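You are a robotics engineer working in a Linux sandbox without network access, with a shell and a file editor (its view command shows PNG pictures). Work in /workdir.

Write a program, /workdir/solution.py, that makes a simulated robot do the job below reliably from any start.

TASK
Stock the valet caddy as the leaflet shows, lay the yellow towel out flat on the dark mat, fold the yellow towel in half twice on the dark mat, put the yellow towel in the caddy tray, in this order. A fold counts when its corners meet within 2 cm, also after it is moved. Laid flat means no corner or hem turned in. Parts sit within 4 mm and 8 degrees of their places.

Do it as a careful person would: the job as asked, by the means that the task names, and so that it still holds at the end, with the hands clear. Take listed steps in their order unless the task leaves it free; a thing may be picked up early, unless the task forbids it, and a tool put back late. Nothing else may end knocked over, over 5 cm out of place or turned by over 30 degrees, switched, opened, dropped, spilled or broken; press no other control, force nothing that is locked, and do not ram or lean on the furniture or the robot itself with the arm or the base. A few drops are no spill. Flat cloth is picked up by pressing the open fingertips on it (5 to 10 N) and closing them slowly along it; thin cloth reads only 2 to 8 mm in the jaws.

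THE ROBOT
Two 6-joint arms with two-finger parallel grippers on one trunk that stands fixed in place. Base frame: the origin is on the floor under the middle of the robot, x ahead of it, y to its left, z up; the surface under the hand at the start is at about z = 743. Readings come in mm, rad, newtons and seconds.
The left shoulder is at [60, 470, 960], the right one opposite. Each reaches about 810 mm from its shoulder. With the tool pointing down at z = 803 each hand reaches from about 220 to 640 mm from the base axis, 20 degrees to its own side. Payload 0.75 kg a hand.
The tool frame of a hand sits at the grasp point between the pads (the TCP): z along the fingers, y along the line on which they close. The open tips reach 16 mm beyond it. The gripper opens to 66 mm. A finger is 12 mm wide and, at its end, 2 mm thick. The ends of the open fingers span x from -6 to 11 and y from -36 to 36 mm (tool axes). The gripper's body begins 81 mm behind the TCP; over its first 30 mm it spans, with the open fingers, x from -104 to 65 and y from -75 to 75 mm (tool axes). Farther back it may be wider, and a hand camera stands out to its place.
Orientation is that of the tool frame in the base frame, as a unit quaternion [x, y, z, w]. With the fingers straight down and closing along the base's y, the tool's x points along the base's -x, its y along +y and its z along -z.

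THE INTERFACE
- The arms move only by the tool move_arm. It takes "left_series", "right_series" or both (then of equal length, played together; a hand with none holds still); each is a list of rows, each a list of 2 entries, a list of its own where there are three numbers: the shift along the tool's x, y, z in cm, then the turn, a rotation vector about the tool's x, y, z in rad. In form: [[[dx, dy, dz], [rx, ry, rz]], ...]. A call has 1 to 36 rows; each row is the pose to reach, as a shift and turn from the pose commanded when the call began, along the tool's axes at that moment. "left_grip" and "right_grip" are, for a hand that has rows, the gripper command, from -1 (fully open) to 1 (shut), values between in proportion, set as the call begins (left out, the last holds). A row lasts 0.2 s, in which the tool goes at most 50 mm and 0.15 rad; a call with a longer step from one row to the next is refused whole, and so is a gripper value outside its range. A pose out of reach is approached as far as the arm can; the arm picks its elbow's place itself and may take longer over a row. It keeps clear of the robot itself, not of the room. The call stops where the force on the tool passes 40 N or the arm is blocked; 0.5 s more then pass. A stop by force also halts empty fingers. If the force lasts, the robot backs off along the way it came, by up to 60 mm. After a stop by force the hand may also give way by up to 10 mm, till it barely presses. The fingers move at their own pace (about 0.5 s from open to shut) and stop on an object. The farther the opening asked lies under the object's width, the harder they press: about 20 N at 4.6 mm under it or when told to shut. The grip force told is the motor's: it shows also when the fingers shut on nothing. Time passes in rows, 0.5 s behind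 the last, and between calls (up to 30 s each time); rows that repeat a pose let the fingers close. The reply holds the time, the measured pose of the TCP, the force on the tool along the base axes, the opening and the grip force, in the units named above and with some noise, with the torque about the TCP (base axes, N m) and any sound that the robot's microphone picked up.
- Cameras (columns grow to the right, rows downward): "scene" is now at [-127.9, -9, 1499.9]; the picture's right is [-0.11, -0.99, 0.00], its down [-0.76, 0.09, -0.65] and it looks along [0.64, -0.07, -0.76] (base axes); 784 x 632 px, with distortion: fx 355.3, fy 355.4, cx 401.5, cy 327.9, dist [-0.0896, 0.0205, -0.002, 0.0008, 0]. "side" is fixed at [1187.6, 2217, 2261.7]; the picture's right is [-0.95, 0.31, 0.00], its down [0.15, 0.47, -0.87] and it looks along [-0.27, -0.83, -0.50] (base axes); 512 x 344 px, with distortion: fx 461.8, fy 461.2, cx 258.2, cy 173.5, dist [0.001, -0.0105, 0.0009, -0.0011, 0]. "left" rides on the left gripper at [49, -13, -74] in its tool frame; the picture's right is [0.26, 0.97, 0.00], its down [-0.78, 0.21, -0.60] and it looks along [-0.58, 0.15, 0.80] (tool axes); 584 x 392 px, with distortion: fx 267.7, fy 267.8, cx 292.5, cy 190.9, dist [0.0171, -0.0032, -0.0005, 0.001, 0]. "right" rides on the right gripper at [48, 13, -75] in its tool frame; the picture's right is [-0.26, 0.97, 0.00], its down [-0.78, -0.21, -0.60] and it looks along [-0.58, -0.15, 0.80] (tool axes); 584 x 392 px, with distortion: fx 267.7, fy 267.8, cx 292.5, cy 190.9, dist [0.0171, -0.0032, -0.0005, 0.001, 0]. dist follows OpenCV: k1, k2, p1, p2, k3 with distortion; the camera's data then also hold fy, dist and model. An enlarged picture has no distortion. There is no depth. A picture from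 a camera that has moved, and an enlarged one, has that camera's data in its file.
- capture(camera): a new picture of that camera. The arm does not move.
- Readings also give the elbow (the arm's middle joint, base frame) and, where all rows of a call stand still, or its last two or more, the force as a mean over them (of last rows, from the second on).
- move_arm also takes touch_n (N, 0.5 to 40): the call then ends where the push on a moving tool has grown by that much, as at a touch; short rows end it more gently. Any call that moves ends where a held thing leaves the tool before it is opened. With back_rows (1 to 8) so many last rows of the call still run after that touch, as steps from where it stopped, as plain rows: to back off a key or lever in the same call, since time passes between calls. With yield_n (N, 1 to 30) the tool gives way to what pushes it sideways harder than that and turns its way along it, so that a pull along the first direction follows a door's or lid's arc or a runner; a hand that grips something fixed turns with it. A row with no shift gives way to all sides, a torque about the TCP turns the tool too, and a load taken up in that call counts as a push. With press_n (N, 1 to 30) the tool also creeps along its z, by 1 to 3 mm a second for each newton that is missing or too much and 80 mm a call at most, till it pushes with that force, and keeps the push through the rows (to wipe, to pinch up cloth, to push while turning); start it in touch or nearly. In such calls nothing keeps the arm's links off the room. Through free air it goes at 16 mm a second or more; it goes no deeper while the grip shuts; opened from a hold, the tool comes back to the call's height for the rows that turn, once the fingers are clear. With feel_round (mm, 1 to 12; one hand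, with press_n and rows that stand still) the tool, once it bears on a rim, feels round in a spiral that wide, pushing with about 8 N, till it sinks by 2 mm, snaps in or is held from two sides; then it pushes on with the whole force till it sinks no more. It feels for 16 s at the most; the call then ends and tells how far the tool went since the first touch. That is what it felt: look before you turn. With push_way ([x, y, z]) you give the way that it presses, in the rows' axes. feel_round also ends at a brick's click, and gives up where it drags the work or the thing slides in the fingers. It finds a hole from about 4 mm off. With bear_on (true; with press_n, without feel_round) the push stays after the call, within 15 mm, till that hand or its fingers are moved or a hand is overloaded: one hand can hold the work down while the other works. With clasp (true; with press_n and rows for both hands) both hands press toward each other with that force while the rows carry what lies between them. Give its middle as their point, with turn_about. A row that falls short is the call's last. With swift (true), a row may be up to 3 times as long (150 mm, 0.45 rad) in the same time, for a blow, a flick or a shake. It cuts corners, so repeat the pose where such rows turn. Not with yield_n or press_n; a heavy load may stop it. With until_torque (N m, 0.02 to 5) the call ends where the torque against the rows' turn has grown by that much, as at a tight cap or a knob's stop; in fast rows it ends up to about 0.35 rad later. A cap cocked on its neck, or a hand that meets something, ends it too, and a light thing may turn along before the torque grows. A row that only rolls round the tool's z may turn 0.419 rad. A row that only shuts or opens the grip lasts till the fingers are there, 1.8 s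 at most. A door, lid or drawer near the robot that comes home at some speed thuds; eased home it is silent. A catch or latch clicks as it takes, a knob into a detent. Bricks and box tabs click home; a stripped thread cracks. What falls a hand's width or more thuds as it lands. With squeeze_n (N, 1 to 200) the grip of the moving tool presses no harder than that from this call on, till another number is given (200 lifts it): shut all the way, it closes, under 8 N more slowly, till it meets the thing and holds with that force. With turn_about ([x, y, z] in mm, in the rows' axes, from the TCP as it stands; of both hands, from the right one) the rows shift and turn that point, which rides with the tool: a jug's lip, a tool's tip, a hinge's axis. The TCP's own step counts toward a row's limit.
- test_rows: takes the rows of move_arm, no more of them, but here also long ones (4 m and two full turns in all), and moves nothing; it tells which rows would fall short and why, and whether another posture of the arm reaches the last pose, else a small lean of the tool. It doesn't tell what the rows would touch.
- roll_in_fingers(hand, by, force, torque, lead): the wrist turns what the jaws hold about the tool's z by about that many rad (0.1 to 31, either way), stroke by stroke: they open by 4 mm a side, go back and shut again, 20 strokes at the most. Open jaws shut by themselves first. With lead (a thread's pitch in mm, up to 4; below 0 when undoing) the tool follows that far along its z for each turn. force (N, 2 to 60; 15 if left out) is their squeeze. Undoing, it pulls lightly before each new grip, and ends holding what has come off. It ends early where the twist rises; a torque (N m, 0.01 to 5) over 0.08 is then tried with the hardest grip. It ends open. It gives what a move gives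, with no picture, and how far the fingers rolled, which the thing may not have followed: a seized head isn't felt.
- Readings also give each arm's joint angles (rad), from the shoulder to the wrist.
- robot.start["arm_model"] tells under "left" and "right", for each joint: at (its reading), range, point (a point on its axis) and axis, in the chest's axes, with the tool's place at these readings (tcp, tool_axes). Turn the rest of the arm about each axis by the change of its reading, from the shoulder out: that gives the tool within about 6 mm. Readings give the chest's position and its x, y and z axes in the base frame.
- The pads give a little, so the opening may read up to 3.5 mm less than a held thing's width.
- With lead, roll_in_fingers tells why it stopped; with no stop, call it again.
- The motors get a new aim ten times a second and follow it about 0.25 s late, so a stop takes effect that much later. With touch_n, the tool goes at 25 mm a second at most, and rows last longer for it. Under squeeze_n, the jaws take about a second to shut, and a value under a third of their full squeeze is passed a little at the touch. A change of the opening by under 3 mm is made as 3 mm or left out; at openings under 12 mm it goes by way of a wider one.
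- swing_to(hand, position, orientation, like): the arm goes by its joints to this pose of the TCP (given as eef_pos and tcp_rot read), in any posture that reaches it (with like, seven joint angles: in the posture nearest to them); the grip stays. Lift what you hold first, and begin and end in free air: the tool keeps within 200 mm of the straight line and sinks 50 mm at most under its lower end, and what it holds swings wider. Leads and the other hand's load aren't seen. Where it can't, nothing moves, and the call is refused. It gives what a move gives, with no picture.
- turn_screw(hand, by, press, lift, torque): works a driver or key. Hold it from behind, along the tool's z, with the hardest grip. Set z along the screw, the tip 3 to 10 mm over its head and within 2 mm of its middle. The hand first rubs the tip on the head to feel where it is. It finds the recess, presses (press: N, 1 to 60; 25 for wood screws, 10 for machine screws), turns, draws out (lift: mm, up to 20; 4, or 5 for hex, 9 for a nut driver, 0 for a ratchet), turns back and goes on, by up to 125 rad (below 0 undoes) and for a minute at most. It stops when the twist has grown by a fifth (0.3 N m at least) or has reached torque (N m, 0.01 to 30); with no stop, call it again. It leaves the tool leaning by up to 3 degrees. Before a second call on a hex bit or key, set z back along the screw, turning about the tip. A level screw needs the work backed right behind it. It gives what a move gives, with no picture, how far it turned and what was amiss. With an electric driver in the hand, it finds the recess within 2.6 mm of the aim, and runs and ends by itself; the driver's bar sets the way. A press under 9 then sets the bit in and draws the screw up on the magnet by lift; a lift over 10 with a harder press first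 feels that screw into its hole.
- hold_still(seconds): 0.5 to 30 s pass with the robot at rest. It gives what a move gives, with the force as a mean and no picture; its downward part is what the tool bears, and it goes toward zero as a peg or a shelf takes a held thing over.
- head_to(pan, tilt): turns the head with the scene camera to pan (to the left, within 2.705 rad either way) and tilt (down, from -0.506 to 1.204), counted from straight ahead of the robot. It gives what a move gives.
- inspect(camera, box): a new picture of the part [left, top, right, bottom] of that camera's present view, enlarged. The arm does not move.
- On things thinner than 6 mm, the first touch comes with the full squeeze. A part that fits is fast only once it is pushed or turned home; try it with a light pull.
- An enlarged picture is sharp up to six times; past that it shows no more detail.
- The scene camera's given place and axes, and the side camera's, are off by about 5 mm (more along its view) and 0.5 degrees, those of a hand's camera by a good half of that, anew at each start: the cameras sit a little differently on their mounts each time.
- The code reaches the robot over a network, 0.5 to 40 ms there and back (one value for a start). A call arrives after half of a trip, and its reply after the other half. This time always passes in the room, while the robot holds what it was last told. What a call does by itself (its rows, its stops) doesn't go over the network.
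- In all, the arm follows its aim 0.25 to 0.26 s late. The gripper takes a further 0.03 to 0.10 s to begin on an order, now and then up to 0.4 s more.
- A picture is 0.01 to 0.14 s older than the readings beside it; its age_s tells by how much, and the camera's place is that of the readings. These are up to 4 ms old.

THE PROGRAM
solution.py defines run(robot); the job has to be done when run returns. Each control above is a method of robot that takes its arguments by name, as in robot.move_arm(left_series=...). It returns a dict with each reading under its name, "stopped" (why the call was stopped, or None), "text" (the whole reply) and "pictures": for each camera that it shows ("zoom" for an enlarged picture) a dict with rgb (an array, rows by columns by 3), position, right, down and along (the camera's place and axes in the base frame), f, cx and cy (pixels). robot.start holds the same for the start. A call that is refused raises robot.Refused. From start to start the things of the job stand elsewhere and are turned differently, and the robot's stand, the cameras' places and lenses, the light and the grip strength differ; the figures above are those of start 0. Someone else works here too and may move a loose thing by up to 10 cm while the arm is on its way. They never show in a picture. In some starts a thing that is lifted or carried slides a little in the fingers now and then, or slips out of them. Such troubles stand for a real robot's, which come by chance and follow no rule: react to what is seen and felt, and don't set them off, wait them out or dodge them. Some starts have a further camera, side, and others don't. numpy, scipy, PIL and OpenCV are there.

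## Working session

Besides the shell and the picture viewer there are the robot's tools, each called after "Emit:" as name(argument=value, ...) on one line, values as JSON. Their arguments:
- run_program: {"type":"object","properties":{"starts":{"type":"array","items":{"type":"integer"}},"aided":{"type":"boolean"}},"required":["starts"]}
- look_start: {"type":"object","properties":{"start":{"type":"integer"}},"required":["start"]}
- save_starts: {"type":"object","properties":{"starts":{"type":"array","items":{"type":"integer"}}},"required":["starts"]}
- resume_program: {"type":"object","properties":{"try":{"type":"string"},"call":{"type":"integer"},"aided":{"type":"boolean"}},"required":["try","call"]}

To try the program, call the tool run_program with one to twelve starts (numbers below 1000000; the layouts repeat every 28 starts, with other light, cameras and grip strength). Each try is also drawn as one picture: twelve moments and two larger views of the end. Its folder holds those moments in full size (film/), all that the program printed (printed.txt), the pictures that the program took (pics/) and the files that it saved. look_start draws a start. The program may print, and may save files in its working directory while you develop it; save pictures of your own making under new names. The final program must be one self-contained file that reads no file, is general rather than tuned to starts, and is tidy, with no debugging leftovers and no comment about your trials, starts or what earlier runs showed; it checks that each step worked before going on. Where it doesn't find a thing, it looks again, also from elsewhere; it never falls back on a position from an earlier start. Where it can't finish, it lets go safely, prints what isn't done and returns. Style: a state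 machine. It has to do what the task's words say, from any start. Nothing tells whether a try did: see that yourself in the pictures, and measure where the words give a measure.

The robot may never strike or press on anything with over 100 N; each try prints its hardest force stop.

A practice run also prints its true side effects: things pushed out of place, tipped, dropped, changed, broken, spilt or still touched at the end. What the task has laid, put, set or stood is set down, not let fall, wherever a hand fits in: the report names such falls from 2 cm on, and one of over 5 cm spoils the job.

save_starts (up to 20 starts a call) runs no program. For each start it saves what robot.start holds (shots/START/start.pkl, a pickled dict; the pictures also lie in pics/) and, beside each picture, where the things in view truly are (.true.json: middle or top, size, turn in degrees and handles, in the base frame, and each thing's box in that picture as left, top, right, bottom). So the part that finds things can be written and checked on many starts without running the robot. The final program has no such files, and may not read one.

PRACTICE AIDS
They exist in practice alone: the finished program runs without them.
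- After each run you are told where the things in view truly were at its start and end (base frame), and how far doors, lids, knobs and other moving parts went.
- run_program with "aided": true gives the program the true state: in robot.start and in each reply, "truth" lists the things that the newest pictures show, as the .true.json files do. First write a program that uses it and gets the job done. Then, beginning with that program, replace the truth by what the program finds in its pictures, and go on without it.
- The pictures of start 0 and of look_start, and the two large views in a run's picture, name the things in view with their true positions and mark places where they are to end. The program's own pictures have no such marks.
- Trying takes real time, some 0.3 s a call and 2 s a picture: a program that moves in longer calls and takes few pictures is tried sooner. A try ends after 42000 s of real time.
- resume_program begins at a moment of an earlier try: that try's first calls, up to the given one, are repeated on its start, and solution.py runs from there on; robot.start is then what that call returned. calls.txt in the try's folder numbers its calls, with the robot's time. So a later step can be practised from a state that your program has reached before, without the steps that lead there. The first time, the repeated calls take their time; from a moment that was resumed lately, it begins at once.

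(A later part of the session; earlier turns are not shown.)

Emit:
run_program(starts=[0])

```text
start 0: the program ran to its end; ended at 6 s after 10 calls; force stops 0; side effects: none; picture: runs/004_start0/film.png
truly, at the start (base frame, mm): valet caddy middle [484.0, -532.0, 760.0], turned 27.0 degrees; glass cleaner bottle middle [378.0, 299.0, 800.0], turned 156.0 degrees; wax bottle middle [512.0, 391.0, 800.0], turned -160.0 degrees; wheel cleaner bottle middle [388.0, 218.0, 800.0], turned -94.0 degrees; touch-up paint stick middle [352.0, 128.0, 782.0], turned 45.0 degrees; lacquer stick middle [385.0, 359.0, 782.0], turned -57.0 degrees; door seal stick middle [309.0, 306.0, 782.0], turned 166.0 degrees; lock oil stick middle [405.0, 160.0, 782.0], turned -21.0 degrees; yellow towel middle [598.0, 225.0, 760.0], its own corners [[612.0, 260.0, 741.0], [672.0, 174.0, 741.0], [700.0, 210.0, 757.0], [453.0, 243.0, 741.0]], 25% lying open; dark mat top [485.0, -110.0, 743.0], turned -90.0 degrees; caddy tray top [511.0, -585.0, 744.0], turned 27.0 degrees
truly, at the end (base frame, mm): valet caddy middle [484.0, -532.0, 760.0], turned 27.0 degrees; glass cleaner bottle middle [378.0, 299.0, 800.0], turned 156.0 degrees; wax bottle middle [512.0, 391.0, 800.0], turned -160.0 degrees; wheel cleaner bottle middle [388.0, 218.0, 800.0], turned -94.0 degrees; touch-up paint stick middle [352.0, 128.0, 782.0], turned 45.0 degrees; lacquer stick middle [385.0, 359.0, 782.0], turned -57.0 degrees; door seal stick middle [309.0, 306.0, 782.0], turned 166.0 degrees; lock oil stick middle [405.0, 160.0, 782.0], turned -21.0 degrees; yellow towel middle [598.0, 225.0, 760.0], its own corners [[612.0, 260.0, 741.0], [672.0, 174.0, 741.0], [700.0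, 210.0, 757.0], [453.0, 243.0, 741.0]], 25% lying open; dark mat top [485.0, -110.0, 743.0], turned -90.0 degrees; caddy tray top [511.0, -585.0, 744.0], turned 27.0 degrees
r posture reaches the last pose from here)', 'pictures': {}}
{'stopped': None, 'text': 'time: 4.9\nleft_eef_pos: [271.5, 409.4, 1107.2]\nleft_tcp_rot: [0.0, 1.0, 0.0, -0.004]\nleft_contact_force: [6.1, -2.0, 3.7]\nleft_mean force: [5.53, -2.39, 3.14]\nleft_torque: [0.0, -0.25, 0.02]\nleft_width: 66.0\nleft_grip_force: 0.1\nleft_joint angles: [0.278, -0.44, 0.0, 1.843, 0.002, 1.749, 0.276]\nleft_elbow: [-11.0, 490.1, 1257.0]\nright_eef_pos: [332.9, -427.5, 1047.6]\nright_tcp_rot: [0.0, 1.0, -0.002, -0.01]\nright_contact_force: [6.7, 1.6, 2.0]\nright_mean force: [7.18, 1.91, 2.65]\nright_torque: [-0.01, -0.18, -0.02]\nright_width: 66.0\nright_grip_force: 0.1\nright_joint angles: [0.154, -0.258, 0.0, 1.89, 0.0, 1.531, 0.154]\nright_elbow: [41.0, -473.0, 1265.0]\nchest position: [0.0, 0.0, 960.2]\nchest axes: [[1.0, 0.0, 0.0], [0.0, 1.0, 0.0], [0.0, 0.0, 1.0]]\nhead pan, tilt: [-0.113, 0.867]', 'time': 4.9, 'left_eef_pos': [271.5, 409.4, 1107.2], 'left_tcp_rot': [0.0, 1.0, 0.0, -0.004], 'left_contact_force': [6.1, -2.0, 3.7], 'left_mean force': [5.53, -2.39, 3.14], 'left_torque': [0.0, -0.25, 0.02], 'left_width': 66.0, 'left_grip_force': 0.1, 'left_joint angles': [0.278, -0.44, 0.0, 1.843, 0.002, 1.749, 0.276], 'left_elbow': [-11.0, 490.1, 1257.0], 'right_eef_pos': [332.9, -427.5, 1047.6], 'right_tcp_rot': [0.0, 1.0, -0.002, -0.01], 'right_contact_force': [6.7, 1.6, 2.0], 'right_mean force': [7.18, 1.91, 2.65], 'right_torque': [-0.01, -0.18, -0.02], 'right_width': 66.0, 'right_grip_force': 0.1, 'right_joint angles': [0.154, -0.258, 0.0, 1.89, 0.0, 1.531, 0.154], 'right_elbow': [41.0, -473.0, 1265.0], 'chest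 position': [0.0, 0.0, 960.2], 'chest axes': [[1.0, 0.0, 0.0], [0.0, 1.0, 0.0], [0.0, 0.0, 1.0]], 'head pan, tilt': [-0.113, 0.867], 'pictures': {}}
time: 6.0
left_eef_pos: [271.5, 409.4, 1107.2]
left_tcp_rot: [0.0, 1.0, 0.0, -0.004]
left_contact_force: [5.3, -3.0, 3.8]
left_torque: [-0.02, -0.22, 0.04]
left_width: 66.0
left_grip_force: 0.1
left_joint angles: [0.278, -0.44, 0.0, 1.843, 0.002, 1.749, 0.276]
left_elbow: [-11.0, 490.1, 1257.0]
right_eef_pos: [332.9, -427.5, 1047.6]
right_tcp_rot: [0.0, 1.0, -0.002, -0.01]
right_contact_force: [7.7, 1.7, 2.7]
right_torque: [-0.03, -0.16, -0.03]
right_width: 66.0
right_grip_force: 0.2
right_joint angles: [0.154, -0.258, 0.0, 1.89, 0.0, 1.531, 0.154]
right_elbow: [41.0, -473.0, 1265.0]
chest position: [0.0, 0.0, 960.2]
chest axes: [[1.0, 0.0, 0.0], [0.0, 1.0, 0.0], [0.0, 0.0, 1.0]]
head pan, tilt: [0.0, 0.901] []
```

```bash
cd /workdir; ls -R runs/004_start0; cat runs/004_start0/calls.txt; grep -v "_elbow\|chest\|torque\|grip_force" runs/004_start0/printed.txt | cut -c1-700 | head -70
```

```text
runs/004_start0:
calls.txt
film
film.png
pics
printed.txt
solution.py

runs/004_start0/film:
00_0s.png
01_0s.png
02_0s.png
03_4s.png
04_4s.png
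05_4s.png
06_4s.png
07_4s.png
08_4s.png
09_6s.png
10_6s.png
11_6s.png

runs/004_start0/pics:
000_left.json
000_left.png
000_right.json
000_right.png
000_scene.json
000_scene.png
000_side.json
000_side.png
002_scene.json
002_scene.png
003_zoom.json
003_zoom.png
004_zoom.json
004_zoom.png
005_zoom.json
005_zoom.png
006_zoom.json
006_zoom.png
007_zoom.json
007_zoom.png
1 3.6 s move_arm
2 3.6 s capture
3 3.6 s inspect
4 3.7 s inspect
5 3.7 s inspect
6 3.8 s inspect
7 3.8 s inspect
8 3.9 s test_rows
9 4.9 s hold_still
10 6.0 s head_to
['Refused', 'start']
3.574354410171509
time: 3.6
left_eef_pos: [271.4, 408.5, 1107.7]
left_tcp_rot: [0.001, 1.0, 0.0, -0.004]
left_contact_force: [5.4, -2.0, 4.3]
left_width: 66.0
left_joint angles: [0.281, -0.44, 0.0, 1.841, 0.002, 1.749, 0.279]
right_eef_pos: [333.0, -426.9, 1047.5]
right_tcp_rot: [-0.001, 1.0, -0.002, -0.01]
right_contact_force: [7.4, 1.2, 2.9]
right_width: 66.0
right_joint angles: [0.157, -0.258, 0.0, 1.888, 0.0, 1.531, 0.154]
left joints allow a turn about the tool's z of: [3.316, -2.793]
right joints allow a turn about the tool's z of: [2.793, -3.142]
head pan, tilt: [-0.113, 0.867]
0.8283822536468506
taken
dict_keys(['stopped', 'text', 'taken', 'pictures']) ['scene']
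0.6367824077606201
4.70 times; it has an f, cx and cy of its own
{'position': array([-127.9,   -9. , 1499.9]), 'right': array([-0.1128, -0.9936,  0.    ]), 'down': array([-0.7577,  0.086 , -0.6469]), 'along': array([ 0.6428, -0.0729, -0.7626]), 'f': 1668.2, 'cx': 107.9, 'cy': 861.0, 'age_s': 0.016, 'rgb': (636, 784, 3)}
{'position': array([-127.9,   -9. , 1499.9]), 'right': array([-0.1128, -0.9936,  0.    ]), 'down': array([-0.7577,  0.086 , -0.6469]), 'along': array([ 0.6428, -0.0729, -0.7626]), 'f': 3384.1, 'cx': -463.4, 'cy': 1165.9, 'age_s': 0.046, 'rgb': (636, 784, 3)}
{'position': array([ 223.7,  395.5, 1183. ]), 'right': array([-0.2554,  0.9669,  0.003 ]), 'down': array([0.781 , 0.2045, 0.5902]), 'along': array([ 0.5699,  0.1531, -0.8073]), 'f': 525.3, 'cx': 277.5, 'cy': 177.7, 'age_s': 0.033, 'rgb': (391, 584, 3)}
{'stopped': None, 'text': 'left hand would fall short: row 1 (row 1: the arm is stretched; short by 353.0 mm and 0.0 rad; no clear posture reaches the last pose from here)', 'left hand would fall short': 'row 1 (row 1: the arm is stretched; short by 353.0 mm and 0.0 rad; no clear posture reaches the last pose from here)', 'pictures': {}}
time: 6.0
left_eef_pos: [271.5, 409.4, 1107.2]
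left_tcp_rot: [0.0, 1.0, 0.0, -0.004]
left_contact_force: [5.3, -3.0, 3.8]
left_width: 66.0
left_joint angles: [0.278, -0.44, 0.0, 1.843, 0.002, 1.749, 0.276]
right_eef_pos: [332.9, -427.5, 1047.6]
right_tcp_rot: [0.0, 1.0, -0.002, -0.01]
right_contact_force: [7.7, 1.7, 2.7]
right_width: 66.0
right_joint angles: [0.154, -0.258, 0.0, 1.89, 0.0, 1.531, 0.154]
head pan, tilt: [0.0, 0.901] []
```

View /workdir/runs/004_start0/pics/003_zoom.png

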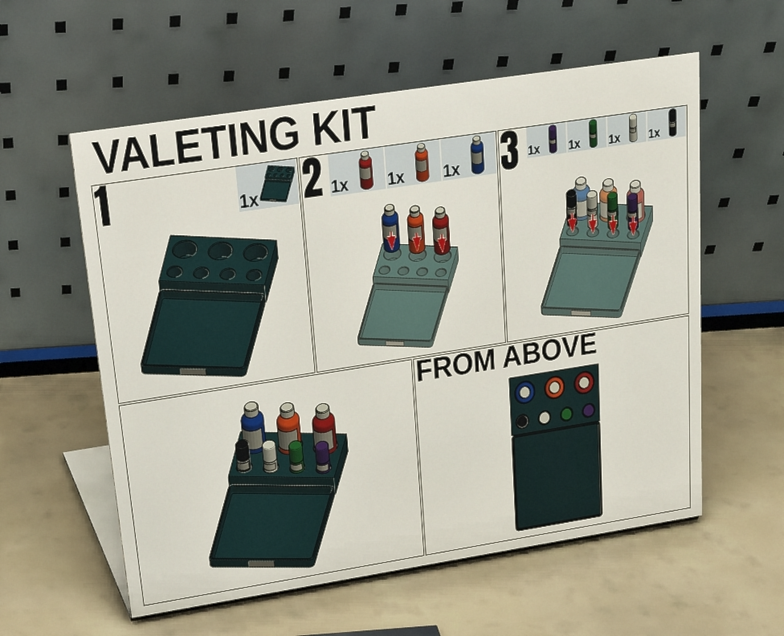

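View /workdir/runs/004_start0/pics/004_zoom.png

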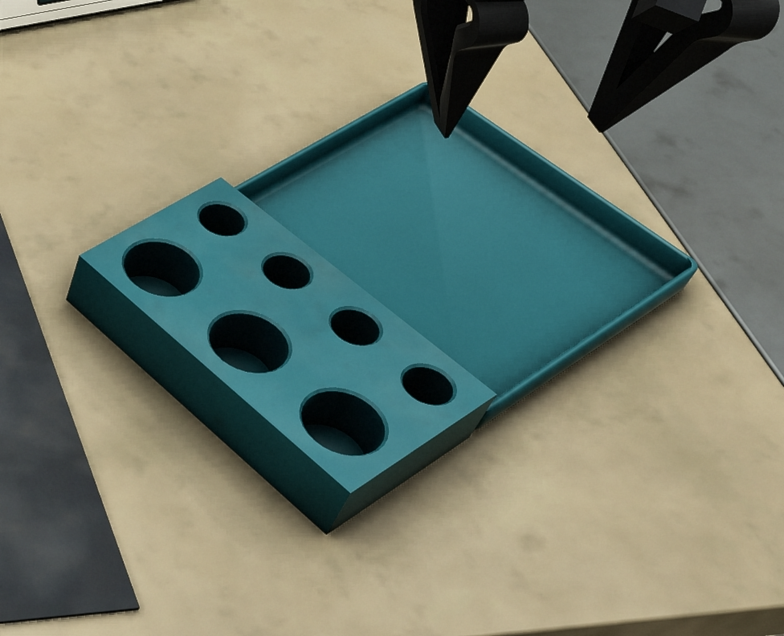

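View /workdir/runs/004_start0/pics/005_zoom.png

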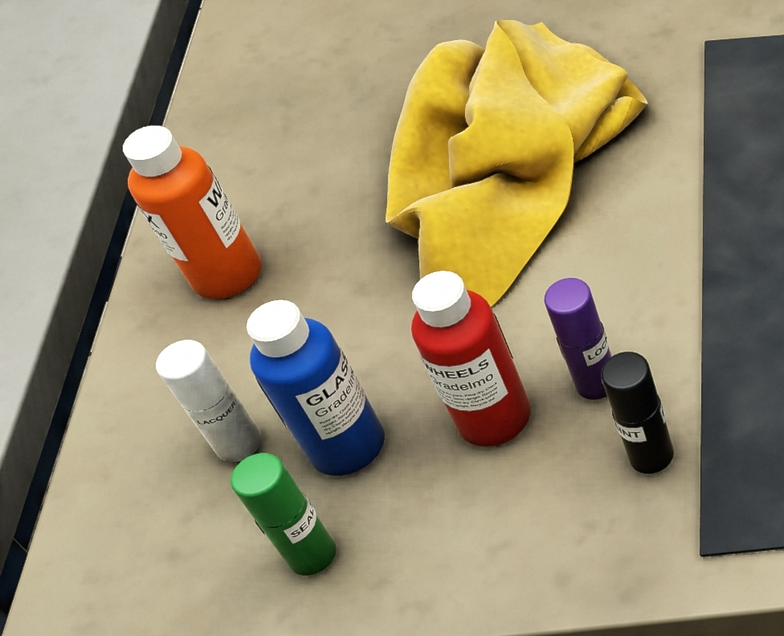

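View /workdir/runs/004_start0/film.png

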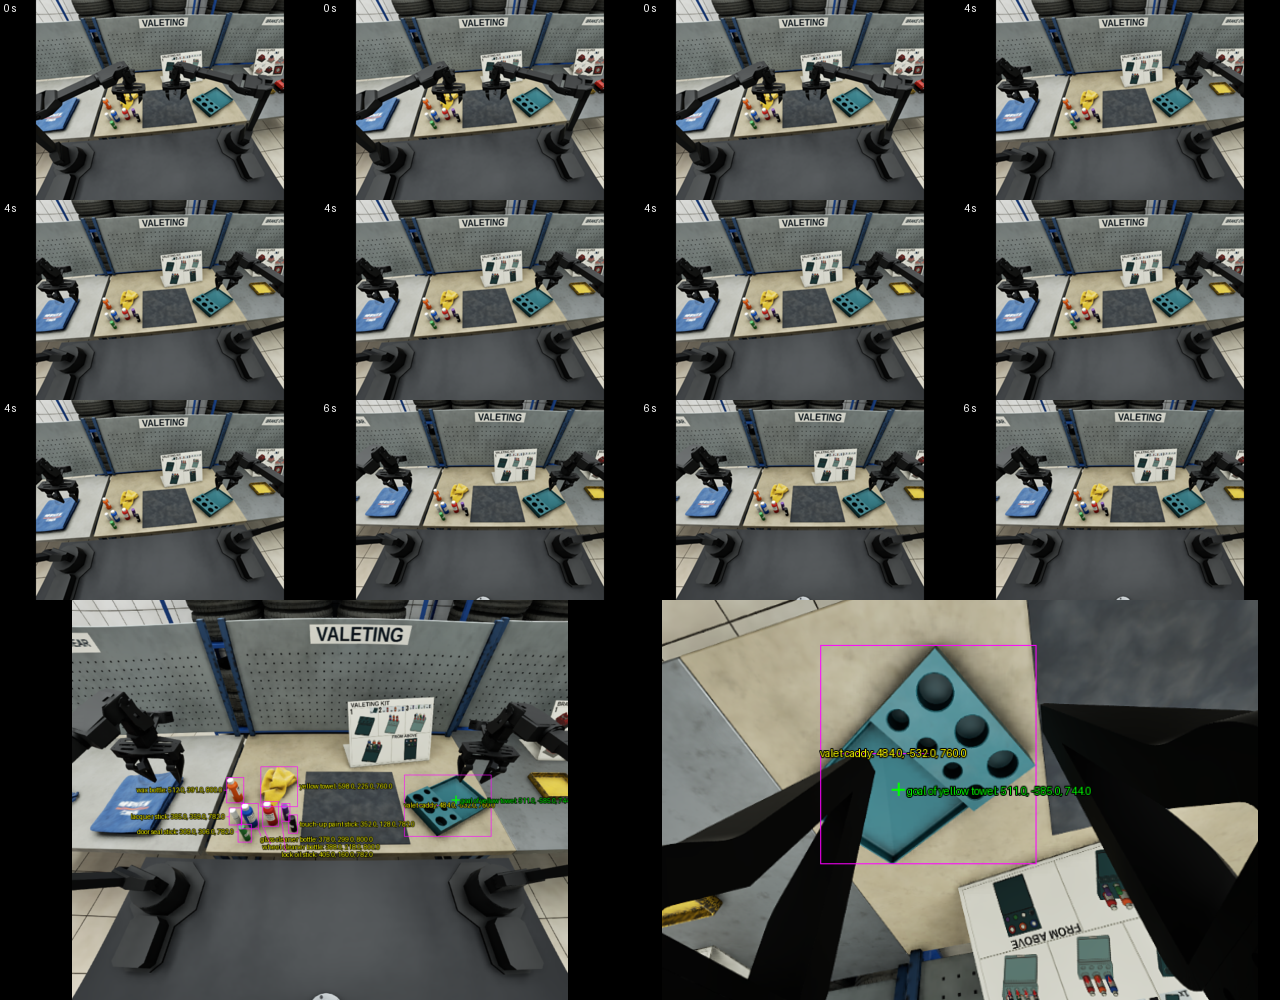

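```bash
cd /workdir; mkdir -p src exp; cat > dev/common.py <<'EOF'
import pickle, json, glob, os, sys
import numpy as np, cv2
def truth(s):
    T={}
    for c in ['side','left','right','scene']:
        try:
            for t in json.load(open(f'/workdir/shots/{s}/pics/000_{c}.true.json'))['things']: T[t['name']]=t
        except FileNotFoundError: pass
    return T
def start(s): return pickle.load(open(f'/workdir/shots/{s}/start.pkl','rb'))
def loadpic(p):
    p=p.replace('.png','').replace('.json','')
    d=json.load(open(p+'.json'))
    for k in ('position','right','down','along','dist'):
        if k in d: d[k]=np.array(d[k],float)
    d['rgb']=cv2.imread(p+'.png')[:,:,::-1].copy()
    return d
def grid(ims,cols,path,size=None,labels=None):
    if size is None: size=(ims[0].shape[1],ims[0].shape[0])
    out=[]
    for i,im in enumerate(ims):
        if im.ndim==2: im=np.dstack([im]*3)
        k=min(size[0]/im.shape[1],size[1]/im.shape[0])
        r=cv2.resize(im,(int(im.shape[1]*k),int(im.shape[0]*k)),interpolation=cv2.INTER_AREA if k<1 else cv2.INTER_LINEAR)
        c=np.zeros((size[1],size[0],3),np.uint8); c[:r.shape[0],:r.shape[1]]=r
        if labels is not None: cv2.putText(c,str(labels[i]),(3,14),0,0.45,(255,0,0),1,cv2.LINE_AA)
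        out.append(c)
    while len(out)%cols: out.append(np.zeros_like(out[0]))
    cv2.imwrite(path,np.vstack([np.hstack(out[i:i+cols]) for i in range(0,len(out),cols)])[:,:,::-1])
EOF
cat > solution.py <<'EOF'
import numpy as np, time, cv2, os, pickle
from scipy.spatial.transform import Rotation as Rot
def proj(p,P):
    R=np.array([p['right'],p['down'],p['along']]); q=(np.array(P,float)-p['position'])@R.T
    K=np.array([[p['f'],0,p['cx']],[0,p.get('fy',p['f']),p['cy']],[0,0,1]])
    return cv2.projectPoints(q,np.zeros(3),np.zeros(3),K,np.array(p.get('dist',np.zeros(5)),float))[0].reshape(-1,2)
def run(robot):
    t0=time.time()
    print(os.getcwd(), os.listdir('.'), os.path.exists('/workdir/dev/common.py'))
    s=robot.start
    ser={}
    for h,sg in (('left',1),('right',-1)):
        p=np.array(s[h+'_eef_pos']); R=Rot.from_quat(s[h+'_tcp_rot'])
        d=R.inv().apply(np.array([260,sg*680,1100])-p)/10
        ser[h+'_series']=[[list(d*(i+1)/14),[0,0,0]] for i in range(14)]
    r=robot.move_arm(**ser)
    print(r['text'])
    p=robot.capture(camera='scene')['pictures']['scene']
    T={t['name']:t for t in s['truth']} if isinstance(s['truth'],list) else s['truth']
    print(T)
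    mat=np.array(T['dark mat']['top'])
    def zoom(c,h):
        P=[[c[0]+a*h[0],c[1]+b*h[1],c[2]+e*h[2]] for a in (-1,1) for b in (-1,1) for e in (-1,1)]
        uv=proj(p,P); lo=np.maximum(uv.min(0),0); hi=np.minimum(uv.max(0),[783,631])
        return robot.inspect(camera='scene',box=[int(lo[0]),int(lo[1]),int(hi[0]),int(hi[1])])
    zoom(mat+[320,-140,130],[50,330,140])
    zoom(T['valet caddy']['centre'],[190,190,20])
    zoom(mat+[-30,370,50],[230,180,50])
    print(time.time()-t0)
EOF
```

```text
(no output)
```

Emit:
run_program(starts=[1,2,3,4,5,6,7,8,9,10,29,31], aided=true)

```text
start 1: the program ran to its end; ended at 3 s after 5 calls; force stops 0; side effects: none; picture: runs/005_start1/film.png
truly, at the start (base frame, mm): valet caddy middle [439.0, -522.0, 760.0], turned 40.0 degrees; glass cleaner bottle middle [367.0, 435.0, 800.0], turned 121.0 degrees; wax bottle middle [318.0, 204.0, 800.0], turned -105.0 degrees; wheel cleaner bottle middle [328.0, 309.0, 800.0], turned -101.0 degrees; touch-up paint stick middle [248.0, 214.0, 782.0], turned -25.0 degrees; lacquer stick middle [327.0, 373.0, 782.0], turned 0.0 degrees; door seal stick middle [234.0, 355.0, 782.0], turned 169.0 degrees; lock oil stick middle [272.0, 308.0, 782.0], turned 165.0 degrees; yellow towel middle [555.0, 270.0, 762.0], its own corners [[553.0, 299.0, 741.0], [642.0, 264.0, 749.0], [637.0, 253.0, 774.0], [411.0, 285.0, 743.0]], 24% lying open; dark mat top [435.0, -60.0, 743.0], turned -90.0 degrees; caddy tray top [477.0, -567.0, 744.0], turned 40.0 degrees
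truly, at the end (base frame, mm): valet caddy middle [439.0, -522.0, 760.0], turned 40.0 degrees; glass cleaner bottle middle [367.0, 435.0, 800.0], turned 121.0 degrees; wax bottle middle [318.0, 204.0, 800.0], turned -105.0 degrees; wheel cleaner bottle middle [328.0, 309.0, 800.0], turned -101.0 degrees; touch-up paint stick middle [248.0, 214.0, 782.0], turned -25.0 degrees; lacquer stick middle [327.0, 373.0, 782.0], turned 0.0 degrees; door seal stick middle [234.0, 355.0, 782.0], turned 169.0 degrees; lock oil stick middle [272.0, 308.0, 782.0], turned 165.0 degrees; yellow towel middle [555.0, 270.0, 762.0], its own corners [[553.0, 299.0, 741.0], [642.0, 264.0, 749.0], [637.0, 253.0, 774.0], [411.0, 285.0, 743.0]], 24% lying open; dark mat top [435.0, -60.0, 743.0], turned -90.0 degrees; caddy tray top [477.0, -567.0, 744.0], turned 40.0 degrees
 0.0, 1.707, 0.005, 1.679, -0.82]
left_elbow: [54.1, 463.1, 1266.0]
right_eef_pos: [257.9, -678.9, 1093.7]
right_tcp_rot: [-0.001, 1.0, 0.007, 0.002]
right_contact_force: [-4.2, 3.6, -4.1]
right_torque: [-0.11, -0.18, -0.03]
right_width: 66.0
right_grip_force: 0.1
right_joint angles: [-0.82, -0.227, 0.0, 1.705, 0.01, 1.67, -0.822]
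right_elbow: [54.1, -463.2, 1265.8]
left joints allow a turn about the tool's z of: [2.094, -3.84]
right joints allow a turn about the tool's z of: [3.84, -2.094]
chest position: [0.0, -0.0, 960.1]
chest axes: [[1.0, 0.0, 0.0], [0.0, 1.0, 0.0], [0.0, 0.0, 1.0]]
head pan, tilt: [0.017, 0.787]
{'valet caddy': {'name': 'valet caddy', 'centre': [439.0, -522.0, 760.0], 'size': [204.0, 322.0, 40.0], 'yaw': 40.0, 'tilt': 0, 'foot_top_z': [740.0, 780.0]}, 'glass cleaner bottle': {'name': 'glass cleaner bottle', 'centre': [367.0, 435.0, 800.0], 'size': [42.0, 42.0, 120.0], 'yaw': 121.0, 'tilt': 0, 'foot_top_z': [740.0, 860.0]}, 'wax bottle': {'name': 'wax bottle', 'centre': [318.0, 204.0, 800.0], 'size': [42.0, 42.0, 120.0], 'yaw': -105.0, 'tilt': 0, 'foot_top_z': [740.0, 860.0]}, 'wheel cleaner bottle': {'name': 'wheel cleaner bottle', 'centre': [328.0, 309.0, 800.0], 'size': [42.0, 42.0, 120.0], 'yaw': -101.0, 'tilt': 0, 'foot_top_z': [740.0, 860.0]}, 'touch-up paint stick': {'name': 'touch-up paint stick', 'centre': [248.0, 214.0, 782.0], 'size': [25.0, 25.0, 85.0], 'yaw': -25.0, 'tilt': 0, 'foot_top_z': [740.0, 825.0]}, 'lacquer stick': {'name': 'lacquer stick', 'centre': [327.0, 373.0, 782.0], 'size': [25.0, 25.0, 85.0], 'yaw': 0.0, 'tilt': 0, 'foot_top_z': [740.0, 825.0]}, 'door seal stick': {'name': 'door seal stick', 'centre': [234.0, 355.0, 782.0], 'size': [25.0, 25.0, 85.0], 'yaw': 169.0, 'tilt': 0, 'foot_top_z': [740.0, 825.0]}, 'lock oil stick': {'name': 'lock oil stick', 'centre': [272.0, 308.0, 782.0], 'size': [25.0, 25.0, 85.0], 'yaw': 165.0, 'tilt': 0, 'foot_top_z': [740.0, 825.0]}, 'yellow towel': {'name': 'yellow towel', 'centre': [555.0, 270.0, 762.0], 'corners': [[587.0, 341.0, 750.0], [411.0, 285.0, 743.0], [568.0, 172.0, 757.0], [642.0, 264.0, 749.0]], 'top_z':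 809.0, 'own_corners': [[553.0, 299.0, 741.0], [642.0, 264.0, 749.0], [637.0, 253.0, 774.0], [411.0, 285.0, 743.0]], 'lies_open': 0.24}, 'dark mat': {'name': 'dark mat', 'top': [435.0, -60.0, 743.0], 'size': [416.0, 396.0], 'yaw': -90.0}, 'caddy tray': {'name': 'caddy tray', 'top': [477.0, -567.0, 744.0], 'size': [192.0, 192.0], 'yaw': 40.0}}
6.610077857971191

start 2: the program ran to its end; ended at 3 s after 5 calls; force stops 0; side effects: none; picture: runs/005_start2/film.png
truly, at the start (base frame, mm): valet caddy middle [498.0, -536.0, 760.0], turned -1.0 degrees; glass cleaner bottle middle [447.0, 351.0, 800.0], turned -83.0 degrees; wax bottle middle [304.0, 390.0, 800.0], turned -60.0 degrees; wheel cleaner bottle middle [385.0, 222.0, 800.0], turned -67.0 degrees; touch-up paint stick middle [368.0, 289.0, 782.0], turned -71.0 degrees; lacquer stick middle [422.0, 135.0, 782.0], turned 79.0 degrees; door seal stick middle [315.0, 327.0, 782.0], turned -91.0 degrees; lock oil stick middle [297.0, 192.0, 782.0], turned -91.0 degrees; yellow towel middle [597.0, 261.0, 761.0], its own corners [[603.0, 282.0, 745.0], [673.0, 209.0, 753.0], [617.0, 219.0, 775.0], [480.0, 362.0, 741.0]], 27% lying open; dark mat top [485.0, -110.0, 743.0], turned -90.0 degrees; caddy tray top [496.0, -595.0, 744.0], turned -1.0 degrees
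truly, at the end (base frame, mm): valet caddy middle [498.0, -536.0, 760.0], turned -1.0 degrees; glass cleaner bottle middle [447.0, 351.0, 800.0], turned -83.0 degrees; wax bottle middle [304.0, 390.0, 800.0], turned -60.0 degrees; wheel cleaner bottle middle [385.0, 222.0, 800.0], turned -67.0 degrees; touch-up paint stick middle [368.0, 289.0, 782.0], turned -71.0 degrees; lacquer stick middle [422.0, 135.0, 782.0], turned 79.0 degrees; door seal stick middle [315.0, 327.0, 782.0], turned -91.0 degrees; lock oil stick middle [297.0, 192.0, 782.0], turned -91.0 degrees; yellow towel middle [597.0, 261.0, 761.0], its own corners [[603.0, 282.0, 745.0], [673.0, 209.0, 753.0], [617.0, 219.0, 775.0], [480.0, 362.0, 741.0]], 27% lying open; dark mat top [485.0, -110.0, 743.0], turned -90.0 degrees; caddy tray top [496.0, -595.0, 744.0], turned -1.0 degrees; folded blue t-shirt middle [510.0, 837.0, 749.0], turned -91.0 degrees
0, 1.695, 0.012, 1.672, -0.82]
left_elbow: [56.1, 465.8, 1266.0]
right_eef_pos: [259.0, -678.9, 1093.5]
right_tcp_rot: [-0.002, 1.0, 0.006, -0.001]
right_contact_force: [-4.0, 4.9, -5.6]
right_torque: [-0.07, -0.15, 0.0]
right_width: 66.1
right_grip_force: 0.0
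right_joint angles: [-0.813, -0.222, 0.0, 1.702, 0.007, 1.672, -0.817]
right_elbow: [54.0, -464.1, 1266.2]
left joints allow a turn about the tool's z of: [2.094, -3.84]
right joints allow a turn about the tool's z of: [3.84, -2.094]
chest position: [0.2, -0.1, 960.0]
chest axes: [[1.0, 0.0, 0.0], [0.0, 1.0, 0.0], [0.0, 0.0, 1.0]]
head pan, tilt: [-0.051, 1.018]
{'valet caddy': {'name': 'valet caddy', 'centre': [498.0, -536.0, 760.0], 'size': [204.0, 322.0, 40.0], 'yaw': -1.0, 'tilt': 0, 'foot_top_z': [740.0, 780.0]}, 'glass cleaner bottle': {'name': 'glass cleaner bottle', 'centre': [447.0, 351.0, 800.0], 'size': [42.0, 42.0, 120.0], 'yaw': -83.0, 'tilt': 0, 'foot_top_z': [740.0, 860.0]}, 'wax bottle': {'name': 'wax bottle', 'centre': [304.0, 390.0, 800.0], 'size': [42.0, 42.0, 120.0], 'yaw': -60.0, 'tilt': 0, 'foot_top_z': [740.0, 860.0]}, 'wheel cleaner bottle': {'name': 'wheel cleaner bottle', 'centre': [385.0, 222.0, 800.0], 'size': [42.0, 42.0, 120.0], 'yaw': -67.0, 'tilt': 0, 'foot_top_z': [740.0, 860.0]}, 'touch-up paint stick': {'name': 'touch-up paint stick', 'centre': [368.0, 289.0, 782.0], 'size': [25.0, 25.0, 85.0], 'yaw': -71.0, 'tilt': 0, 'foot_top_z': [740.0, 825.0]}, 'lacquer stick': {'name': 'lacquer stick', 'centre': [422.0, 135.0, 782.0], 'size': [25.0, 25.0, 85.0], 'yaw': 79.0, 'tilt': 0, 'foot_top_z': [740.0, 825.0]}, 'door seal stick': {'name': 'door seal stick', 'centre': [315.0, 327.0, 782.0], 'size': [25.0, 25.0, 85.0], 'yaw': -91.0, 'tilt': 0, 'foot_top_z': [740.0, 825.0]}, 'lock oil stick': {'name': 'lock oil stick', 'centre': [297.0, 192.0, 782.0], 'size': [25.0, 25.0, 85.0], 'yaw': -91.0, 'tilt': 0, 'foot_top_z': [740.0, 825.0]}, 'yellow towel': {'name': 'yellow towel', 'centre': [597.0, 261.0, 761.0], 'corners': [[480.0, 362.0, 741.0], [470.0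, 285.0, 744.0], [643.0, 174.0, 757.0], [677.0, 292.0, 741.0]], 'top_z': 811.0, 'own_corners': [[603.0, 282.0, 745.0], [673.0, 209.0, 753.0], [617.0, 219.0, 775.0], [480.0, 362.0, 741.0]], 'lies_open': 0.27}, 'dark mat': {'name': 'dark mat', 'top': [485.0, -110.0, 743.0], 'size': [416.0, 396.0], 'yaw': -90.0}, 'caddy tray': {'name': 'caddy tray', 'top': [496.0, -595.0, 744.0], 'size': [192.0, 192.0], 'yaw': -1.0}}
6.749916315078735

start 3: the program ran to its end; ended at 3 s after 5 calls; force stops 0; side effects: none; picture: runs/005_start3/film.png
truly, at the start (base frame, mm): valet caddy middle [388.0, -419.0, 760.0], turned -96.0 degrees; glass cleaner bottle middle [223.0, 265.0, 800.0], turned 141.0 degrees; wax bottle middle [310.0, 257.0, 800.0], turned -130.0 degrees; wheel cleaner bottle middle [218.0, 481.0, 800.0], turned -55.0 degrees; touch-up paint stick middle [288.0, 331.0, 782.0], turned -143.0 degrees; lacquer stick middle [192.0, 346.0, 782.0], turned 170.0 degrees; door seal stick middle [320.0, 520.0, 782.0], turned -83.0 degrees; lock oil stick middle [383.0, 431.0, 782.0], turned 105.0 degrees; yellow towel middle [491.0, 307.0, 760.0], its own corners [[504.0, 342.0, 741.0], [582.0, 278.0, 774.0], [580.0, 320.0, 769.0], [343.0, 269.0, 742.0]], 28% lying open; dark mat top [385.0, -10.0, 743.0], turned -90.0 degrees; caddy tray top [329.0, -413.0, 744.0], turned -96.0 degrees
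truly, at the end (base frame, mm): valet caddy middle [388.0, -419.0, 760.0], turned -96.0 degrees; glass cleaner bottle middle [223.0, 265.0, 800.0], turned 141.0 degrees; wax bottle middle [310.0, 257.0, 800.0], turned -130.0 degrees; wheel cleaner bottle middle [218.0, 481.0, 800.0], turned -55.0 degrees; touch-up paint stick middle [288.0, 331.0, 782.0], turned -143.0 degrees; lacquer stick middle [192.0, 346.0, 782.0], turned 170.0 degrees; door seal stick middle [320.0, 520.0, 782.0], turned -83.0 degrees; lock oil stick middle [383.0, 431.0, 782.0], turned 105.0 degrees; yellow towel middle [491.0, 307.0, 760.0], its own corners [[504.0, 342.0, 741.0], [582.0, 278.0, 774.0], [580.0, 320.0, 769.0], [343.0, 269.0, 742.0]], 28% lying open; dark mat top [385.0, -10.0, 743.0], turned -90.0 degrees; caddy tray top [329.0, -413.0, 744.0], turned -96.0 degrees
ft_joint angles: [-0.81, -0.234, 0.0, 1.702, 0.0, 1.688, -0.812]
left_elbow: [52.2, 462.2, 1265.9]
right_eef_pos: [260.0, -677.0, 1099.7]
right_tcp_rot: [0.0, 1.0, 0.0, 0.002]
right_contact_force: [-3.7, 4.7, -5.6]
right_torque: [-0.21, -0.1, 0.0]
right_width: 65.9
right_grip_force: 0.0
right_joint angles: [-0.803, -0.232, 0.0, 1.689, 0.002, 1.682, -0.803]
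right_elbow: [51.9, -461.9, 1266.0]
left joints allow a turn about the tool's z of: [2.094, -3.84]
right joints allow a turn about the tool's z of: [3.84, -2.094]
chest position: [-0.0, 0.0, 959.9]
chest axes: [[1.0, 0.0, 0.0], [0.0, 1.0, 0.0], [0.0, 0.0, 1.0]]
{'valet caddy': {'name': 'valet caddy', 'centre': [388.0, -419.0, 760.0], 'size': [204.0, 322.0, 40.0], 'yaw': -96.0, 'tilt': 0, 'foot_top_z': [740.0, 780.0]}, 'glass cleaner bottle': {'name': 'glass cleaner bottle', 'centre': [223.0, 265.0, 800.0], 'size': [42.0, 42.0, 120.0], 'yaw': 141.0, 'tilt': 0, 'foot_top_z': [740.0, 860.0]}, 'wax bottle': {'name': 'wax bottle', 'centre': [310.0, 257.0, 800.0], 'size': [42.0, 42.0, 120.0], 'yaw': -130.0, 'tilt': 0, 'foot_top_z': [740.0, 860.0]}, 'wheel cleaner bottle': {'name': 'wheel cleaner bottle', 'centre': [218.0, 481.0, 800.0], 'size': [42.0, 42.0, 120.0], 'yaw': -55.0, 'tilt': 0, 'foot_top_z': [740.0, 860.0]}, 'touch-up paint stick': {'name': 'touch-up paint stick', 'centre': [288.0, 331.0, 782.0], 'size': [25.0, 25.0, 85.0], 'yaw': -143.0, 'tilt': 0, 'foot_top_z': [740.0, 825.0]}, 'lacquer stick': {'name': 'lacquer stick', 'centre': [192.0, 346.0, 782.0], 'size': [25.0, 25.0, 85.0], 'yaw': 170.0, 'tilt': 0, 'foot_top_z': [740.0, 825.0]}, 'door seal stick': {'name': 'door seal stick', 'centre': [320.0, 520.0, 782.0], 'size': [25.0, 25.0, 85.0], 'yaw': -83.0, 'tilt': 0, 'foot_top_z': [740.0, 825.0]}, 'lock oil stick': {'name': 'lock oil stick', 'centre': [383.0, 431.0, 782.0], 'size': [25.0, 25.0, 85.0], 'yaw': 105.0, 'tilt': 0, 'foot_top_z': [740.0, 825.0]}, 'yellow towel': {'name': 'yellow towel', 'centre': [491.0, 307.0, 760.0], 'corners': [[503.0, 403.0, 742.0], [343.0, 269.0, 742.0], [424.0, 210.0, 747.0], [582.0, 278.0, 774.0]], 'top_z': 800.0, 'own_corners': [[504.0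, 342.0, 741.0], [582.0, 278.0, 774.0], [580.0, 320.0, 769.0], [343.0, 269.0, 742.0]], 'lies_open': 0.28}, 'dark mat': {'name': 'dark mat', 'top': [385.0, -10.0, 743.0], 'size': [416.0, 396.0], 'yaw': -90.0}, 'caddy tray': {'name': 'caddy tray', 'top': [329.0, -413.0, 744.0], 'size': [192.0, 192.0], 'yaw': -96.0}}
7.2076640129089355

start 4: the program ran to its end; ended at 4 s after 5 calls; force stops 0; side effects: none; picture: runs/005_start4/film.png
truly, at the start (base frame, mm): valet caddy middle [420.0, -564.0, 760.0], turned -47.0 degrees; glass cleaner bottle middle [329.0, 307.0, 800.0], turned -85.0 degrees; wax bottle middle [303.0, 135.0, 800.0], turned -50.0 degrees; wheel cleaner bottle middle [309.0, 224.0, 800.0], turned -102.0 degrees; touch-up paint stick middle [435.0, 355.0, 782.0], turned 176.0 degrees; lacquer stick middle [310.0, 398.0, 782.0], turned 10.0 degrees; door seal stick middle [240.0, 232.0, 782.0], turned -13.0 degrees; lock oil stick middle [396.0, 410.0, 782.0], turned -148.0 degrees; yellow towel middle [501.0, 238.0, 758.0], its own corners [[481.0, 268.0, 742.0], [577.0, 173.0, 762.0], [555.0, 165.0, 769.0], [373.0, 314.0, 741.0]], 31% lying open; dark mat top [435.0, -110.0, 743.0], turned -90.0 degrees; caddy tray top [377.0, -605.0, 744.0], turned -47.0 degrees
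truly, at the end (base frame, mm): valet caddy middle [420.0, -564.0, 760.0], turned -47.0 degrees; glass cleaner bottle middle [329.0, 307.0, 800.0], turned -85.0 degrees; wax bottle middle [303.0, 135.0, 800.0], turned -50.0 degrees; wheel cleaner bottle middle [309.0, 224.0, 800.0], turned -102.0 degrees; touch-up paint stick middle [435.0, 355.0, 782.0], turned 176.0 degrees; lacquer stick middle [310.0, 398.0, 782.0], turned 10.0 degrees; door seal stick middle [240.0, 232.0, 782.0], turned -13.0 degrees; lock oil stick middle [396.0, 410.0, 782.0], turned -148.0 degrees; yellow towel middle [501.0, 238.0, 758.0], its own corners [[481.0, 268.0, 742.0], [577.0, 173.0, 762.0], [555.0, 165.0, 769.0], [373.0, 314.0, 741.0]], 31% lying open; dark mat top [435.0, -110.0, 743.0], turned -90.0 degrees; caddy tray top [377.0, -605.0, 744.0], turned -47.0 degrees; folded blue t-shirt middle [460.0, 837.0, 749.0], turned -91.0 degrees
 1.698, 0.007, 1.676, -0.815]
left_elbow: [54.0, 464.0, 1266.2]
right_eef_pos: [257.1, -674.8, 1094.8]
right_tcp_rot: [-0.001, 1.0, 0.01, -0.005]
right_contact_force: [-3.7, 3.8, -4.0]
right_torque: [0.22, 0.14, 0.01]
right_width: 66.0
right_grip_force: 0.0
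right_joint angles: [-0.81, -0.229, 0.0, 1.703, 0.007, 1.689, -0.812]
right_elbow: [53.1, -463.1, 1265.9]
left joints allow a turn about the tool's z of: [2.094, -3.84]
right joints allow a turn about the tool's z of: [3.84, -2.094]
chest position: [-0.1, -0.0, 960.1]
chest axes: [[1.0, 0.0, 0.0], [0.0, 1.0, 0.0], [0.0, 0.0, 1.0]]
head pan, tilt: [-0.084, 0.801]
{'valet caddy': {'name': 'valet caddy', 'centre': [420.0, -564.0, 760.0], 'size': [204.0, 322.0, 40.0], 'yaw': -47.0, 'tilt': 0, 'foot_top_z': [740.0, 780.0]}, 'glass cleaner bottle': {'name': 'glass cleaner bottle', 'centre': [329.0, 307.0, 800.0], 'size': [42.0, 42.0, 120.0], 'yaw': -85.0, 'tilt': 0, 'foot_top_z': [740.0, 860.0]}, 'wax bottle': {'name': 'wax bottle', 'centre': [303.0, 135.0, 800.0], 'size': [42.0, 42.0, 120.0], 'yaw': -50.0, 'tilt': 0, 'foot_top_z': [740.0, 860.0]}, 'wheel cleaner bottle': {'name': 'wheel cleaner bottle', 'centre': [309.0, 224.0, 800.0], 'size': [42.0, 42.0, 120.0], 'yaw': -102.0, 'tilt': 0, 'foot_top_z': [740.0, 860.0]}, 'touch-up paint stick': {'name': 'touch-up paint stick', 'centre': [435.0, 355.0, 782.0], 'size': [25.0, 25.0, 85.0], 'yaw': 176.0, 'tilt': 0, 'foot_top_z': [740.0, 825.0]}, 'lacquer stick': {'name': 'lacquer stick', 'centre': [310.0, 398.0, 782.0], 'size': [25.0, 25.0, 85.0], 'yaw': 10.0, 'tilt': 0, 'foot_top_z': [740.0, 825.0]}, 'door seal stick': {'name': 'door seal stick', 'centre': [240.0, 232.0, 782.0], 'size': [25.0, 25.0, 85.0], 'yaw': -13.0, 'tilt': 0, 'foot_top_z': [740.0, 825.0]}, 'lock oil stick': {'name': 'lock oil stick', 'centre': [396.0, 410.0, 782.0], 'size': [25.0, 25.0, 85.0], 'yaw': -148.0, 'tilt': 0, 'foot_top_z': [740.0, 825.0]}, 'yellow towel': {'name': 'yellow towel', 'centre': [501.0, 238.0, 758.0], 'corners': [[520.0, 326.0, 759.0], [373.0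, 314.0, 741.0], [449.0, 151.0, 755.0], [577.0, 173.0, 762.0]], 'top_z': 801.0, 'own_corners': [[481.0, 268.0, 742.0], [577.0, 173.0, 762.0], [555.0, 165.0, 769.0], [373.0, 314.0, 741.0]], 'lies_open': 0.31}, 'dark mat': {'name': 'dark mat', 'top': [435.0, -110.0, 743.0], 'size': [416.0, 396.0], 'yaw': -90.0}, 'caddy tray': {'name': 'caddy tray', 'top': [377.0, -605.0, 744.0], 'size': [192.0, 192.0], 'yaw': -47.0}}
7.11904239654541

start 5: the program ran to its end; ended at 3 s after 5 calls; force stops 0; side effects: none; picture: runs/005_start5/film.png
truly, at the start (base frame, mm): valet caddy middle [531.0, -583.0, 760.0], turned -31.0 degrees; glass cleaner bottle middle [467.0, 308.0, 800.0], turned -119.0 degrees; wax bottle middle [324.0, 342.0, 800.0], turned -11.0 degrees; wheel cleaner bottle middle [360.0, 181.0, 800.0], turned 109.0 degrees; touch-up paint stick middle [394.0, 265.0, 782.0], turned -8.0 degrees; lacquer stick middle [330.0, 115.0, 782.0], turned 87.0 degrees; door seal stick middle [343.0, 266.0, 782.0], turned 169.0 degrees; lock oil stick middle [389.0, 118.0, 782.0], turned 159.0 degrees; yellow towel middle [602.0, 248.0, 759.0], its own corners [[578.0, 275.0, 741.0], [691.0, 199.0, 759.0], [647.0, 211.0, 779.0], [491.0, 319.0, 748.0]], 28% lying open; dark mat top [485.0, -160.0, 743.0], turned -90.0 degrees; caddy tray top [501.0, -634.0, 744.0], turned -31.0 degrees
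truly, at the end (base frame, mm): valet caddy middle [531.0, -583.0, 760.0], turned -31.0 degrees; glass cleaner bottle middle [467.0, 308.0, 800.0], turned -119.0 degrees; wax bottle middle [324.0, 342.0, 800.0], turned -11.0 degrees; wheel cleaner bottle middle [360.0, 181.0, 800.0], turned 109.0 degrees; touch-up paint stick middle [394.0, 265.0, 782.0], turned -8.0 degrees; lacquer stick middle [330.0, 115.0, 782.0], turned 87.0 degrees; door seal stick middle [343.0, 266.0, 782.0], turned 169.0 degrees; lock oil stick middle [389.0, 118.0, 782.0], turned 159.0 degrees; yellow towel middle [602.0, 248.0, 759.0], its own corners [[578.0, 275.0, 741.0], [691.0, 199.0, 759.0], [647.0, 211.0, 779.0], [491.0, 319.0, 748.0]], 28% lying open; dark mat top [485.0, -160.0, 743.0], turned -90.0 degrees; caddy tray top [501.0, -634.0, 744.0], turned -31.0 degrees; folded blue t-shirt middle [510.0, 787.0, 749.0], turned -91.0 degrees
, 1.695, 0.009, 1.686, -0.822]
left_elbow: [54.0, 463.3, 1266.0]
right_eef_pos: [257.5, -676.3, 1097.4]
right_tcp_rot: [-0.001, 1.0, 0.007, 0.0]
right_contact_force: [-5.0, 3.8, -4.9]
right_torque: [-0.19, -0.15, -0.02]
right_width: 66.0
right_grip_force: 0.0
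right_joint angles: [-0.813, -0.232, 0.0, 1.696, 0.009, 1.686, -0.817]
right_elbow: [53.0, -461.9, 1266.1]
left joints allow a turn about the tool's z of: [2.094, -3.84]
right joints allow a turn about the tool's z of: [3.84, -2.094]
chest position: [0.1, -0.0, 959.9]
chest axes: [[1.0, 0.0, 0.0], [0.0, 1.0, 0.0], [0.0, 0.0, 1.0]]
head pan, tilt: [-0.15, 0.855]
{'valet caddy': {'name': 'valet caddy', 'centre': [531.0, -583.0, 760.0], 'size': [204.0, 322.0, 40.0], 'yaw': -31.0, 'tilt': 0, 'foot_top_z': [740.0, 780.0]}, 'glass cleaner bottle': {'name': 'glass cleaner bottle', 'centre': [467.0, 308.0, 800.0], 'size': [42.0, 42.0, 120.0], 'yaw': -119.0, 'tilt': 0, 'foot_top_z': [740.0, 860.0]}, 'wax bottle': {'name': 'wax bottle', 'centre': [324.0, 342.0, 800.0], 'size': [42.0, 42.0, 120.0], 'yaw': -11.0, 'tilt': 0, 'foot_top_z': [740.0, 860.0]}, 'wheel cleaner bottle': {'name': 'wheel cleaner bottle', 'centre': [360.0, 181.0, 800.0], 'size': [42.0, 42.0, 120.0], 'yaw': 109.0, 'tilt': 0, 'foot_top_z': [740.0, 860.0]}, 'touch-up paint stick': {'name': 'touch-up paint stick', 'centre': [394.0, 265.0, 782.0], 'size': [25.0, 25.0, 85.0], 'yaw': -8.0, 'tilt': 0, 'foot_top_z': [740.0, 825.0]}, 'lacquer stick': {'name': 'lacquer stick', 'centre': [330.0, 115.0, 782.0], 'size': [25.0, 25.0, 85.0], 'yaw': 87.0, 'tilt': 0, 'foot_top_z': [740.0, 825.0]}, 'door seal stick': {'name': 'door seal stick', 'centre': [343.0, 266.0, 782.0], 'size': [25.0, 25.0, 85.0], 'yaw': 169.0, 'tilt': 0, 'foot_top_z': [740.0, 825.0]}, 'lock oil stick': {'name': 'lock oil stick', 'centre': [389.0, 118.0, 782.0], 'size': [25.0, 25.0, 85.0], 'yaw': 159.0, 'tilt': 0, 'foot_top_z': [740.0, 825.0]}, 'yellow towel': {'name': 'yellow towel', 'centre': [602.0, 248.0, 759.0], 'corners': [[625.0, 329.0, 754.0], [491.0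, 319.0, 748.0], [559.0, 167.0, 773.0], [691.0, 199.0, 759.0]], 'top_z': 792.0, 'own_corners': [[578.0, 275.0, 741.0], [691.0, 199.0, 759.0], [647.0, 211.0, 779.0], [491.0, 319.0, 748.0]], 'lies_open': 0.28}, 'dark mat': {'name': 'dark mat', 'top': [485.0, -160.0, 743.0], 'size': [416.0, 396.0], 'yaw': -90.0}, 'caddy tray': {'name': 'caddy tray', 'top': [501.0, -634.0, 744.0], 'size': [192.0, 192.0], 'yaw': -31.0}}
6.976956129074097

start 6: the program ran to its end; ended at 3 s after 5 calls; force stops 0; side effects: none; picture: runs/005_start6/film.png
truly, at the start (base frame, mm): valet caddy middle [467.0, -399.0, 760.0], turned -69.0 degrees; glass cleaner bottle middle [425.0, 508.0, 800.0], turned -137.0 degrees; wax bottle middle [380.0, 303.0, 800.0], turned -114.0 degrees; wheel cleaner bottle middle [337.0, 534.0, 800.0], turned 111.0 degrees; touch-up paint stick middle [298.0, 329.0, 782.0], turned 84.0 degrees; lacquer stick middle [251.0, 454.0, 782.0], turned -164.0 degrees; door seal stick middle [250.0, 288.0, 782.0], turned 157.0 degrees; lock oil stick middle [332.0, 416.0, 782.0], turned 85.0 degrees; yellow towel middle [593.0, 409.0, 760.0], its own corners [[589.0, 421.0, 743.0], [666.0, 361.0, 750.0], [615.0, 404.0, 771.0], [452.0, 466.0, 741.0]], 27% lying open; dark mat top [435.0, 40.0, 743.0], turned -90.0 degrees; caddy tray top [411.0, -420.0, 744.0], turned -69.0 degrees; valet leaflet middle [758.0, -6.0, 873.0], turned -88.0 degrees
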